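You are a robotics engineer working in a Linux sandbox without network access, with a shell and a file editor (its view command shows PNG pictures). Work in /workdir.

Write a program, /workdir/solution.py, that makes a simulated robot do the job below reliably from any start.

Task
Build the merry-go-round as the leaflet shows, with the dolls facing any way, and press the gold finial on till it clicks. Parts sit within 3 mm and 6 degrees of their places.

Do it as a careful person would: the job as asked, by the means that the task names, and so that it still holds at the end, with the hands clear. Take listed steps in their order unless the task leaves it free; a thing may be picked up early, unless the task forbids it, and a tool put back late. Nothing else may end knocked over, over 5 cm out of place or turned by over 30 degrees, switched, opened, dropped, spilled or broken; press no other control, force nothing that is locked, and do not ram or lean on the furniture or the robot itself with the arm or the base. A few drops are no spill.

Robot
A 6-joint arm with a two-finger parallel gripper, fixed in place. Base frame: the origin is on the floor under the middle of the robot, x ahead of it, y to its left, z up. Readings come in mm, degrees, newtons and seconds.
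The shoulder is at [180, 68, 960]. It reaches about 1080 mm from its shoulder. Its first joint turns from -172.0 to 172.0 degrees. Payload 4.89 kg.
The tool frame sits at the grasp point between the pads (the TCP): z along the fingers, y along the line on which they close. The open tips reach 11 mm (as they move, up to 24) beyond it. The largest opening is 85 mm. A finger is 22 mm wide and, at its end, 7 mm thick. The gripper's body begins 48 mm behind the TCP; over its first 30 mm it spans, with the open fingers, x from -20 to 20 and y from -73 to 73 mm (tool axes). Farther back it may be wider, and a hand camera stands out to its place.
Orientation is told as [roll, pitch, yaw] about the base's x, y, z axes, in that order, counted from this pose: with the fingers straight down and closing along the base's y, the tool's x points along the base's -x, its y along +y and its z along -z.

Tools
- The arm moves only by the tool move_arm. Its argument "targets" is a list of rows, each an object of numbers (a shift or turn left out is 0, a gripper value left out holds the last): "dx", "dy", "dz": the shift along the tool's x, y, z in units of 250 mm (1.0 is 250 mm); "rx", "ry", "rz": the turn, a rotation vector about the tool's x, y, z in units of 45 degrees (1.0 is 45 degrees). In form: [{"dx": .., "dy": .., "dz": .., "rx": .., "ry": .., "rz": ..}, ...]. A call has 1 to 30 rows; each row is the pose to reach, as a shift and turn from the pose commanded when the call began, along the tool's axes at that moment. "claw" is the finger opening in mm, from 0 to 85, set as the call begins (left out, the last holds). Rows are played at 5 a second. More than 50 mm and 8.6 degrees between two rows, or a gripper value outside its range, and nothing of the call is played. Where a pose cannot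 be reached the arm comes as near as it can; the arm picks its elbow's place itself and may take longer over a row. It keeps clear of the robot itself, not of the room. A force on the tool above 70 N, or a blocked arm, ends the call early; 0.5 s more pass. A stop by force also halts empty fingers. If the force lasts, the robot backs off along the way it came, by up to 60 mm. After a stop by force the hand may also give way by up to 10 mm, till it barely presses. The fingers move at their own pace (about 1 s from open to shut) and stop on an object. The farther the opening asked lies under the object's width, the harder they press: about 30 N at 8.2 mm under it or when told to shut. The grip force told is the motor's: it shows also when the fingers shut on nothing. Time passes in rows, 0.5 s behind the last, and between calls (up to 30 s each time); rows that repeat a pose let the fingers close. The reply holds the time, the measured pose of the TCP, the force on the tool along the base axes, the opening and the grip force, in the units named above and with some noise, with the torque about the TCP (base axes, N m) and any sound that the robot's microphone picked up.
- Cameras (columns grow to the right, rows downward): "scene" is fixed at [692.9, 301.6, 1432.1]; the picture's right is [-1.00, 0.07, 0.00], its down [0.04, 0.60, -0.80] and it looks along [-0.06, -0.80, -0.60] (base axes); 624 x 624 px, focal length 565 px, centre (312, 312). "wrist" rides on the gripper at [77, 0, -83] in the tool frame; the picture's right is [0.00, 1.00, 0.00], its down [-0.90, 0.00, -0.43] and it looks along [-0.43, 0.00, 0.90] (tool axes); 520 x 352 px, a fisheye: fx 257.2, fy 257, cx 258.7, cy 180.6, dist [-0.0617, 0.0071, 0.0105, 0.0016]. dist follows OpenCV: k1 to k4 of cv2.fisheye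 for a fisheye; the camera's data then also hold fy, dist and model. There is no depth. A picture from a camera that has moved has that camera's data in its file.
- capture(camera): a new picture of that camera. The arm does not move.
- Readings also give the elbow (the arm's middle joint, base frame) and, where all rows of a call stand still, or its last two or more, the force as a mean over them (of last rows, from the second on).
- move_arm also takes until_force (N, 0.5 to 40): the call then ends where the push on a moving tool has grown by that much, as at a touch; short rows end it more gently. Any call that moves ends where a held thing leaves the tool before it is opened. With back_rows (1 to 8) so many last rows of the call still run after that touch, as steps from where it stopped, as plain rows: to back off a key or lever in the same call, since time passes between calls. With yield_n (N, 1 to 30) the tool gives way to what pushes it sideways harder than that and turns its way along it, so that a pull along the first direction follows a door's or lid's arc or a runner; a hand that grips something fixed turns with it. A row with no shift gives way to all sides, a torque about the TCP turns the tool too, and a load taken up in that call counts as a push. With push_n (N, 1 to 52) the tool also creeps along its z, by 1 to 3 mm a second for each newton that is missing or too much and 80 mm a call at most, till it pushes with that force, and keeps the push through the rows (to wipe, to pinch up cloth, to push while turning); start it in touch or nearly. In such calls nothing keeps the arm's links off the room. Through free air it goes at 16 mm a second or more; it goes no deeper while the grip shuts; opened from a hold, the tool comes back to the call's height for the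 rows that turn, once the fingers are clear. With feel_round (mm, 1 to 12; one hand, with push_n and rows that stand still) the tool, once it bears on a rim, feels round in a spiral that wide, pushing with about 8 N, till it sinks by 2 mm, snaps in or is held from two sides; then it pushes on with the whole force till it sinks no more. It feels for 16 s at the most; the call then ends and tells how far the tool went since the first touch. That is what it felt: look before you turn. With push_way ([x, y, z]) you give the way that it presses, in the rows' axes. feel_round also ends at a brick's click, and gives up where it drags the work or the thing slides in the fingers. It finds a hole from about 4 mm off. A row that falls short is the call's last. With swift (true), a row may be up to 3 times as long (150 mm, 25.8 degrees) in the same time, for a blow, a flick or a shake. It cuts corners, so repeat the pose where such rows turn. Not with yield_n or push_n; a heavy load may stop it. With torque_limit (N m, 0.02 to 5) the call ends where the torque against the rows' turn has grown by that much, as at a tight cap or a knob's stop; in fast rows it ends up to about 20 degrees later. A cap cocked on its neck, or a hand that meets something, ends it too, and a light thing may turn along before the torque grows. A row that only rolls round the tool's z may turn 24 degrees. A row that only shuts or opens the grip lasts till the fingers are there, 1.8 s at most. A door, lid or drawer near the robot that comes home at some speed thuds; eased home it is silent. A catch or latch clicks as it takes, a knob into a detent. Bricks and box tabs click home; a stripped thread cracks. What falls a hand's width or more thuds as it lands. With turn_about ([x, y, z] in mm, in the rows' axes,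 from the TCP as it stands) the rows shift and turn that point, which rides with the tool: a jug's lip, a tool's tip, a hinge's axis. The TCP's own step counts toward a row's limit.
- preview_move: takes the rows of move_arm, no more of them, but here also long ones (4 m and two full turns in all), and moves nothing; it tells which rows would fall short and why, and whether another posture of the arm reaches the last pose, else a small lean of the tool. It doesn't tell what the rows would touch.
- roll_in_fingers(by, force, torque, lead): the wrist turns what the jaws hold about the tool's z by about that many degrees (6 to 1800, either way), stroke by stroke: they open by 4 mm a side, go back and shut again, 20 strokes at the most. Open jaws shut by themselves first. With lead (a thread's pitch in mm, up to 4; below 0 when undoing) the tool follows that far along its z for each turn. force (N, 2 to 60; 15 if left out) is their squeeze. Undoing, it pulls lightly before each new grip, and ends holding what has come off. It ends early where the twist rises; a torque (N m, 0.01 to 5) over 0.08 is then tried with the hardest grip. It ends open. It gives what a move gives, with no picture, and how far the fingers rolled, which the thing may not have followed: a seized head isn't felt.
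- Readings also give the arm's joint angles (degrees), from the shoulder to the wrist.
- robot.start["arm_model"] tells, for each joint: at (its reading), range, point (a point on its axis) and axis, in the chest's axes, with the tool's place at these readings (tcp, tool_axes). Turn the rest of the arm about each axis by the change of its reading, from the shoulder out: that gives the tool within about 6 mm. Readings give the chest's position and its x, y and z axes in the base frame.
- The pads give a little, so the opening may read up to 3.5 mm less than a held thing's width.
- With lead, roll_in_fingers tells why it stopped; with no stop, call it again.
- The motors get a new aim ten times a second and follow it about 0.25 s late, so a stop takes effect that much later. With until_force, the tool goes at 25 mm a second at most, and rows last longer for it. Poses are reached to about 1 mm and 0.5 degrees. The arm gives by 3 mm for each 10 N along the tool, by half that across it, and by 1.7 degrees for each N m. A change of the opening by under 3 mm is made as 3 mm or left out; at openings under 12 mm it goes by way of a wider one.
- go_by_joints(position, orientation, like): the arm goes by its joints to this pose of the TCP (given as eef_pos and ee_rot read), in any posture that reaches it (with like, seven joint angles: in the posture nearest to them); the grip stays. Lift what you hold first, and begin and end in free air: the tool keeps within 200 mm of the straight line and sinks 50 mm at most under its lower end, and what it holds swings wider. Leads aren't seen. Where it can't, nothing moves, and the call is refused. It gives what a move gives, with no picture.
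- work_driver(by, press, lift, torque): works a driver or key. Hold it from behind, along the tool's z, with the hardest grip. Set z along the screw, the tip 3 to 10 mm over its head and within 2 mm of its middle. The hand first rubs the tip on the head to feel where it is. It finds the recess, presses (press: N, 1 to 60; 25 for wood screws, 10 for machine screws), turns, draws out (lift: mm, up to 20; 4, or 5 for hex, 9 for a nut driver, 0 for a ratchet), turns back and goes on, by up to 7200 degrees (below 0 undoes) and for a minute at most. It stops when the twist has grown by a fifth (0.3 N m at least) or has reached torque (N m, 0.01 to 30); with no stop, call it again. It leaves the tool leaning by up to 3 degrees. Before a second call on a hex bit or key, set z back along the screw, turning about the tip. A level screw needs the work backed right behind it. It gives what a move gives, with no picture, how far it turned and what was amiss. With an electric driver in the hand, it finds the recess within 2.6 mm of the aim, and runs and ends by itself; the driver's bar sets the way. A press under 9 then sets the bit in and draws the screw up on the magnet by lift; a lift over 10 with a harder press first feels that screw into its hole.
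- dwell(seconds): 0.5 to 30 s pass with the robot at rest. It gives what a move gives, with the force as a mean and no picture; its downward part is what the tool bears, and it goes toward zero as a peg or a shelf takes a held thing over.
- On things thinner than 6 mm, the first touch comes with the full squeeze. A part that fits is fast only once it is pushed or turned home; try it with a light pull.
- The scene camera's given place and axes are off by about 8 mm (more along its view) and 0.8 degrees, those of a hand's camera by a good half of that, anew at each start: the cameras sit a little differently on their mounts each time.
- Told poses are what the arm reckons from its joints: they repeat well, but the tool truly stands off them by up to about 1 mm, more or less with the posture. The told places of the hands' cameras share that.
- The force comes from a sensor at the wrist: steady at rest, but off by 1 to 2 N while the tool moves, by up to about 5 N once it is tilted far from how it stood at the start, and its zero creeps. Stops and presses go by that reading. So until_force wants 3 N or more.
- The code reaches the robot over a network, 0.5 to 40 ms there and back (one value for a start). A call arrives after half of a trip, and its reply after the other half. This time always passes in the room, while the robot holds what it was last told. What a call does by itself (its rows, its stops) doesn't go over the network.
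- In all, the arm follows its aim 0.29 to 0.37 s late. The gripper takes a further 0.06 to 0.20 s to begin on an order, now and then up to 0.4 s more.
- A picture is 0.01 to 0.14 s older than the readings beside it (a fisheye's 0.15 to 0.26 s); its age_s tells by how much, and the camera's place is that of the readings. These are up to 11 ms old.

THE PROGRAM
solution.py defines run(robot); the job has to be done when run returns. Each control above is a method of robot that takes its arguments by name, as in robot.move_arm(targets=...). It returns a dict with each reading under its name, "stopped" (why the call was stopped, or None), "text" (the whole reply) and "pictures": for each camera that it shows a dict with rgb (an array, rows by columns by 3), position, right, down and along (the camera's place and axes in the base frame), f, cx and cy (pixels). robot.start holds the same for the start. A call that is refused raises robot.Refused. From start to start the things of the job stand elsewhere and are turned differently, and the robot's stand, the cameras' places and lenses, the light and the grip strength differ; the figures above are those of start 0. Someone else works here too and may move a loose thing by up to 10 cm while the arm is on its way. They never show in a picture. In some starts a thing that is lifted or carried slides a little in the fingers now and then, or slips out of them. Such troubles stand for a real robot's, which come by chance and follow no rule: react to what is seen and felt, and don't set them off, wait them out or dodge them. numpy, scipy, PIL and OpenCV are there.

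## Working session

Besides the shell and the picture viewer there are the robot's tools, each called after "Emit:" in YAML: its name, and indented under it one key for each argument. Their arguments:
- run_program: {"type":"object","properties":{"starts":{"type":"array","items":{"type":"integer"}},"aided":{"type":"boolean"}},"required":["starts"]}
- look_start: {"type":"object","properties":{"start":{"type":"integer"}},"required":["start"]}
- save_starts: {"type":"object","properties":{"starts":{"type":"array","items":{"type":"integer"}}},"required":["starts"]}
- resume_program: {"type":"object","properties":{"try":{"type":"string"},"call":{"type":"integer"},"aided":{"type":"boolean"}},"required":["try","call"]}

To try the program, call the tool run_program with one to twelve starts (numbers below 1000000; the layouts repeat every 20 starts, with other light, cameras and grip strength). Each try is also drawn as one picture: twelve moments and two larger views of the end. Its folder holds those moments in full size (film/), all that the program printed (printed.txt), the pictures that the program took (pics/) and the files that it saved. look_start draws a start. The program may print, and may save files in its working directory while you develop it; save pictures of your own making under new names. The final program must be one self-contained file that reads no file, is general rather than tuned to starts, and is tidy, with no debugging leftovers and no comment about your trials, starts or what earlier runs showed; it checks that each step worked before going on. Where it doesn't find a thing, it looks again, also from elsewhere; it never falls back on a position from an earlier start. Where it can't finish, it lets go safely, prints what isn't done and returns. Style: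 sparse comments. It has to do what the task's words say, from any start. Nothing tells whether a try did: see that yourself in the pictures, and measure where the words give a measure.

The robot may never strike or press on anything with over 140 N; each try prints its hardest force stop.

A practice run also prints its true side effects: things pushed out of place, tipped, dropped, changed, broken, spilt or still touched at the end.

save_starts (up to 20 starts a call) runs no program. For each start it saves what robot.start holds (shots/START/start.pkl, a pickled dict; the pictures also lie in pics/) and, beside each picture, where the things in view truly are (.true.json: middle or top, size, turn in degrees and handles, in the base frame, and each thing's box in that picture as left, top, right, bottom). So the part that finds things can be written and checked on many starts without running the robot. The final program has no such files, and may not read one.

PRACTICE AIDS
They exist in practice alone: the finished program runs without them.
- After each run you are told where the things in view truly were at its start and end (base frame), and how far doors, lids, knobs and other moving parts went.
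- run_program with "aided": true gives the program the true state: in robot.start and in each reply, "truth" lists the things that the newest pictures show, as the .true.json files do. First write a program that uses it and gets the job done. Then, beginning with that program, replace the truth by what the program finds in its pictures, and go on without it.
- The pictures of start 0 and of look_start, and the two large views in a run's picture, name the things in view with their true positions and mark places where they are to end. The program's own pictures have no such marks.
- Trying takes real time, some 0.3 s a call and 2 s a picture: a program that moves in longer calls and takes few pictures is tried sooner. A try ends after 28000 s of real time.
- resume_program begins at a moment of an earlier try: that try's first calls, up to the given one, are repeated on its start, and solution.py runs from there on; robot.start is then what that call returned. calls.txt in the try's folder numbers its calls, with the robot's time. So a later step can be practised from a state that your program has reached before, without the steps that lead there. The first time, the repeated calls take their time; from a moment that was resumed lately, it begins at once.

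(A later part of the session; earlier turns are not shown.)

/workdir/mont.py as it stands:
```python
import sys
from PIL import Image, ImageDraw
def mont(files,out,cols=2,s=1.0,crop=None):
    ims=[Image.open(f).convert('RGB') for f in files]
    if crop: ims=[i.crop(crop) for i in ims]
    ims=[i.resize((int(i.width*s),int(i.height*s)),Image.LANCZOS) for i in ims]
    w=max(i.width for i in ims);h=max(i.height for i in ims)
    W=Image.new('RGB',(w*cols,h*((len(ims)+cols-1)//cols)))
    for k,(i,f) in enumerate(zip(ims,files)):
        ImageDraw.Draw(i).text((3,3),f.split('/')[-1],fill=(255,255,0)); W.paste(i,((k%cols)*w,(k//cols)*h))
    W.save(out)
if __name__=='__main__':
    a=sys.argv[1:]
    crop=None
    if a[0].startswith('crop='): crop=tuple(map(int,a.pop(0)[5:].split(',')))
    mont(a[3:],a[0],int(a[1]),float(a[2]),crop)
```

View /tmp/m2.png

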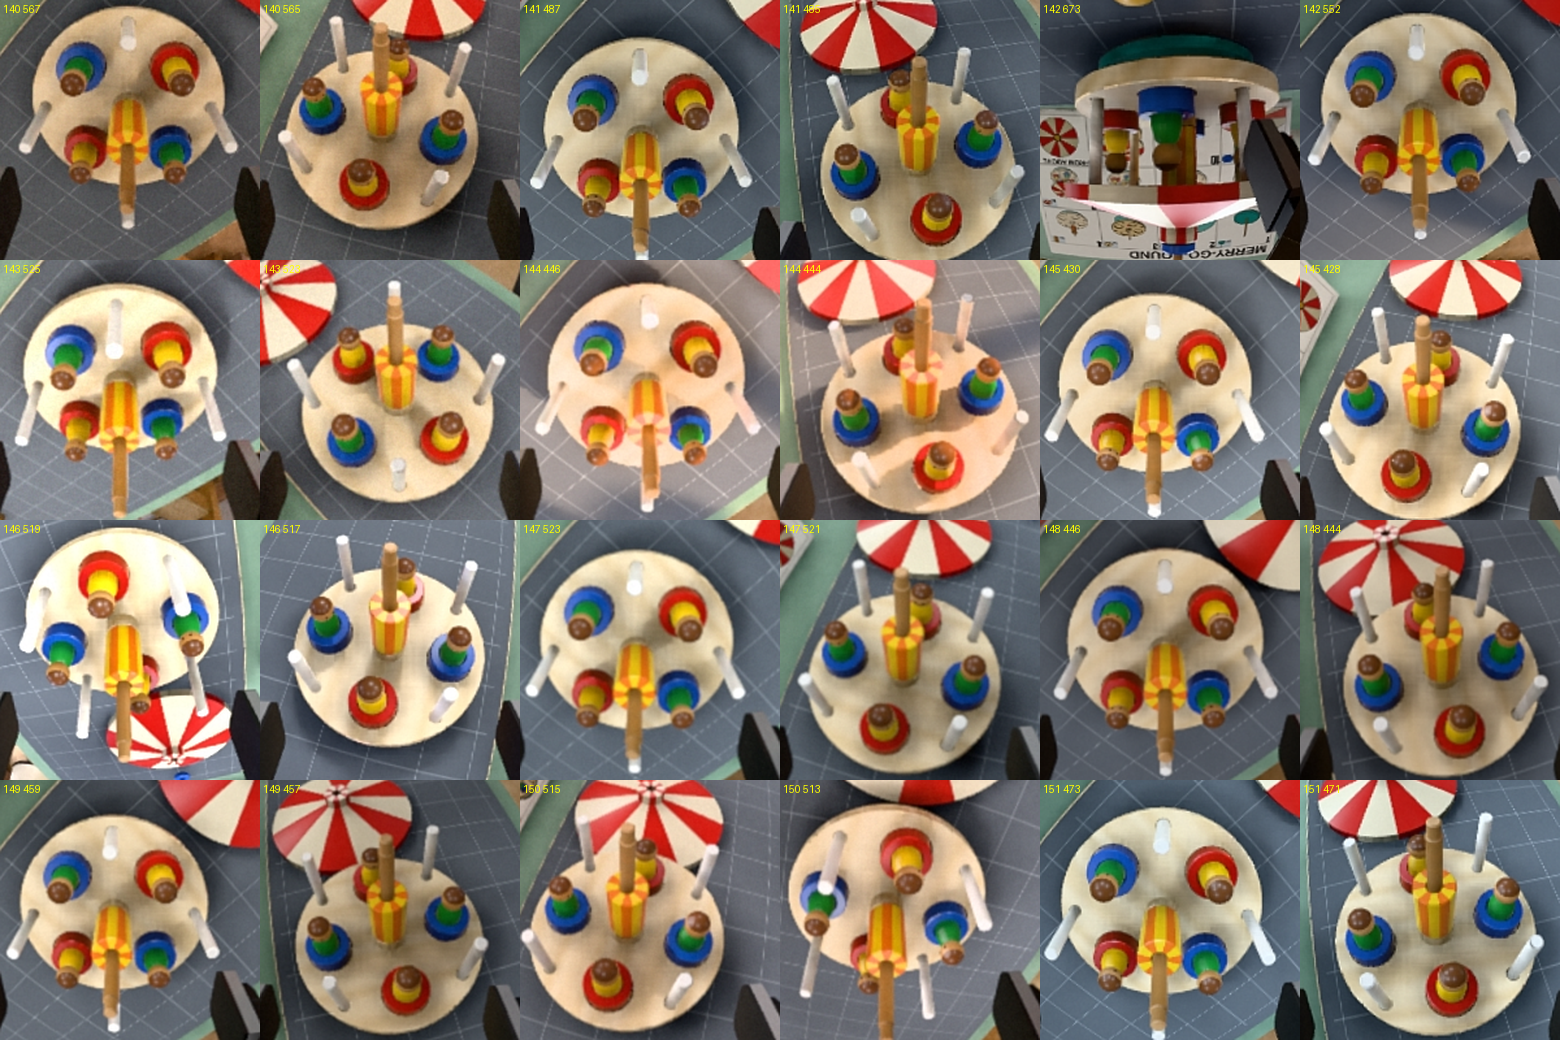

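```bash
cd /workdir && cat runs/028_start*/printed.txt | sed 's/^[a-z ]*: //' | sort | uniq -c; ./py mont.py /tmp/m3.png 4 0.62 $(for d in runs/028_start*; do ls $d/film/11_*; done); cmp solution.py snap/028.py && echo final-unchanged
```

```text
     12 The merry-go-round is built.
      2 a move was stopped in row 13: the held thing left the tool; the commanded pose is now the measured one
      3 a move was stopped in row 4: the held thing left the tool; the commanded pose is now the measured one
      1 a move was stopped in row 7: the held thing left the tool; the commanded pose is now the measured one
      4 a move was stopped in row 9: the held thing left the tool; the commanded pose is now the measured one
     15 it has slid in the fingers
      1 the fingers did not close on it
final-unchanged
```

View /tmp/m3.png

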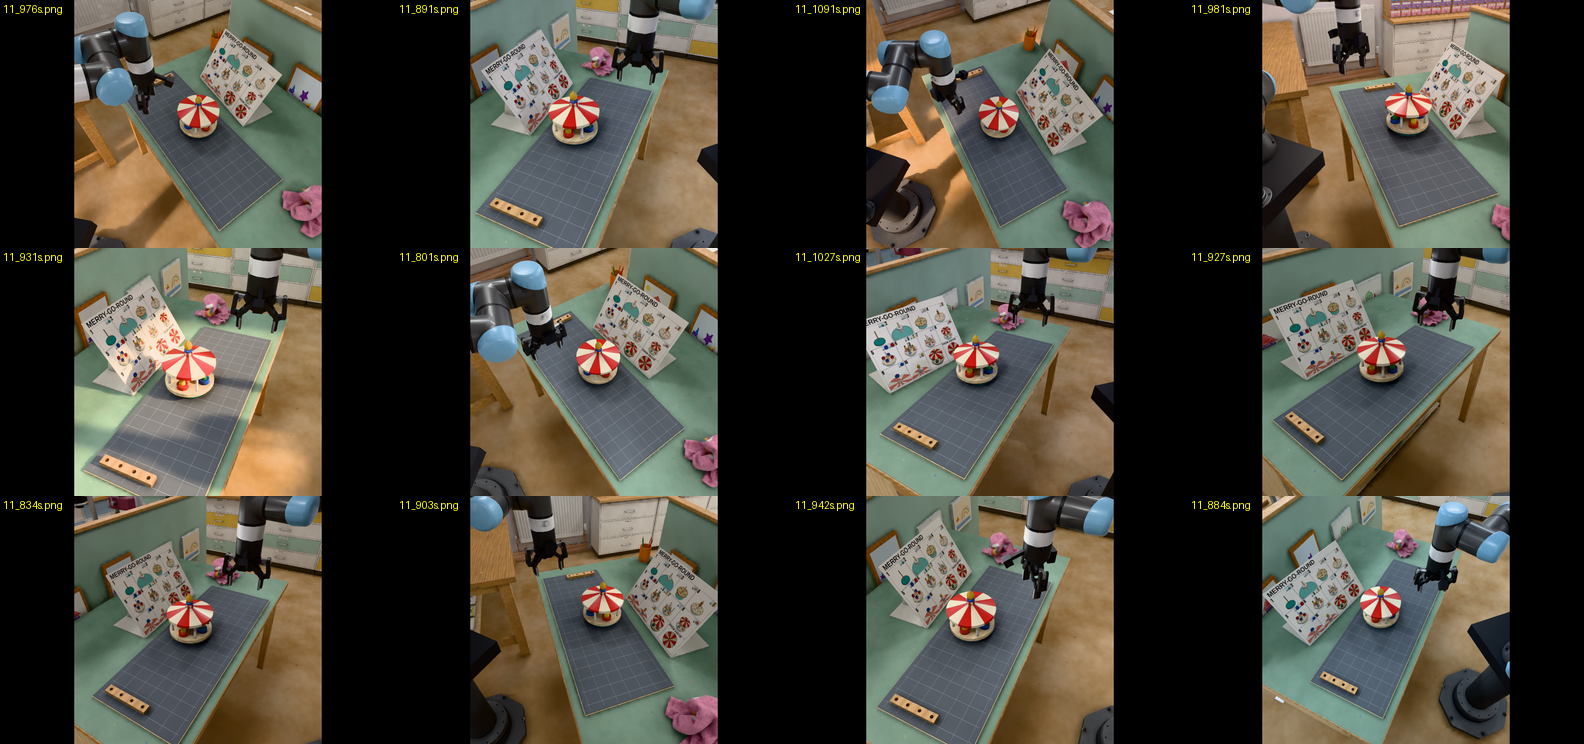

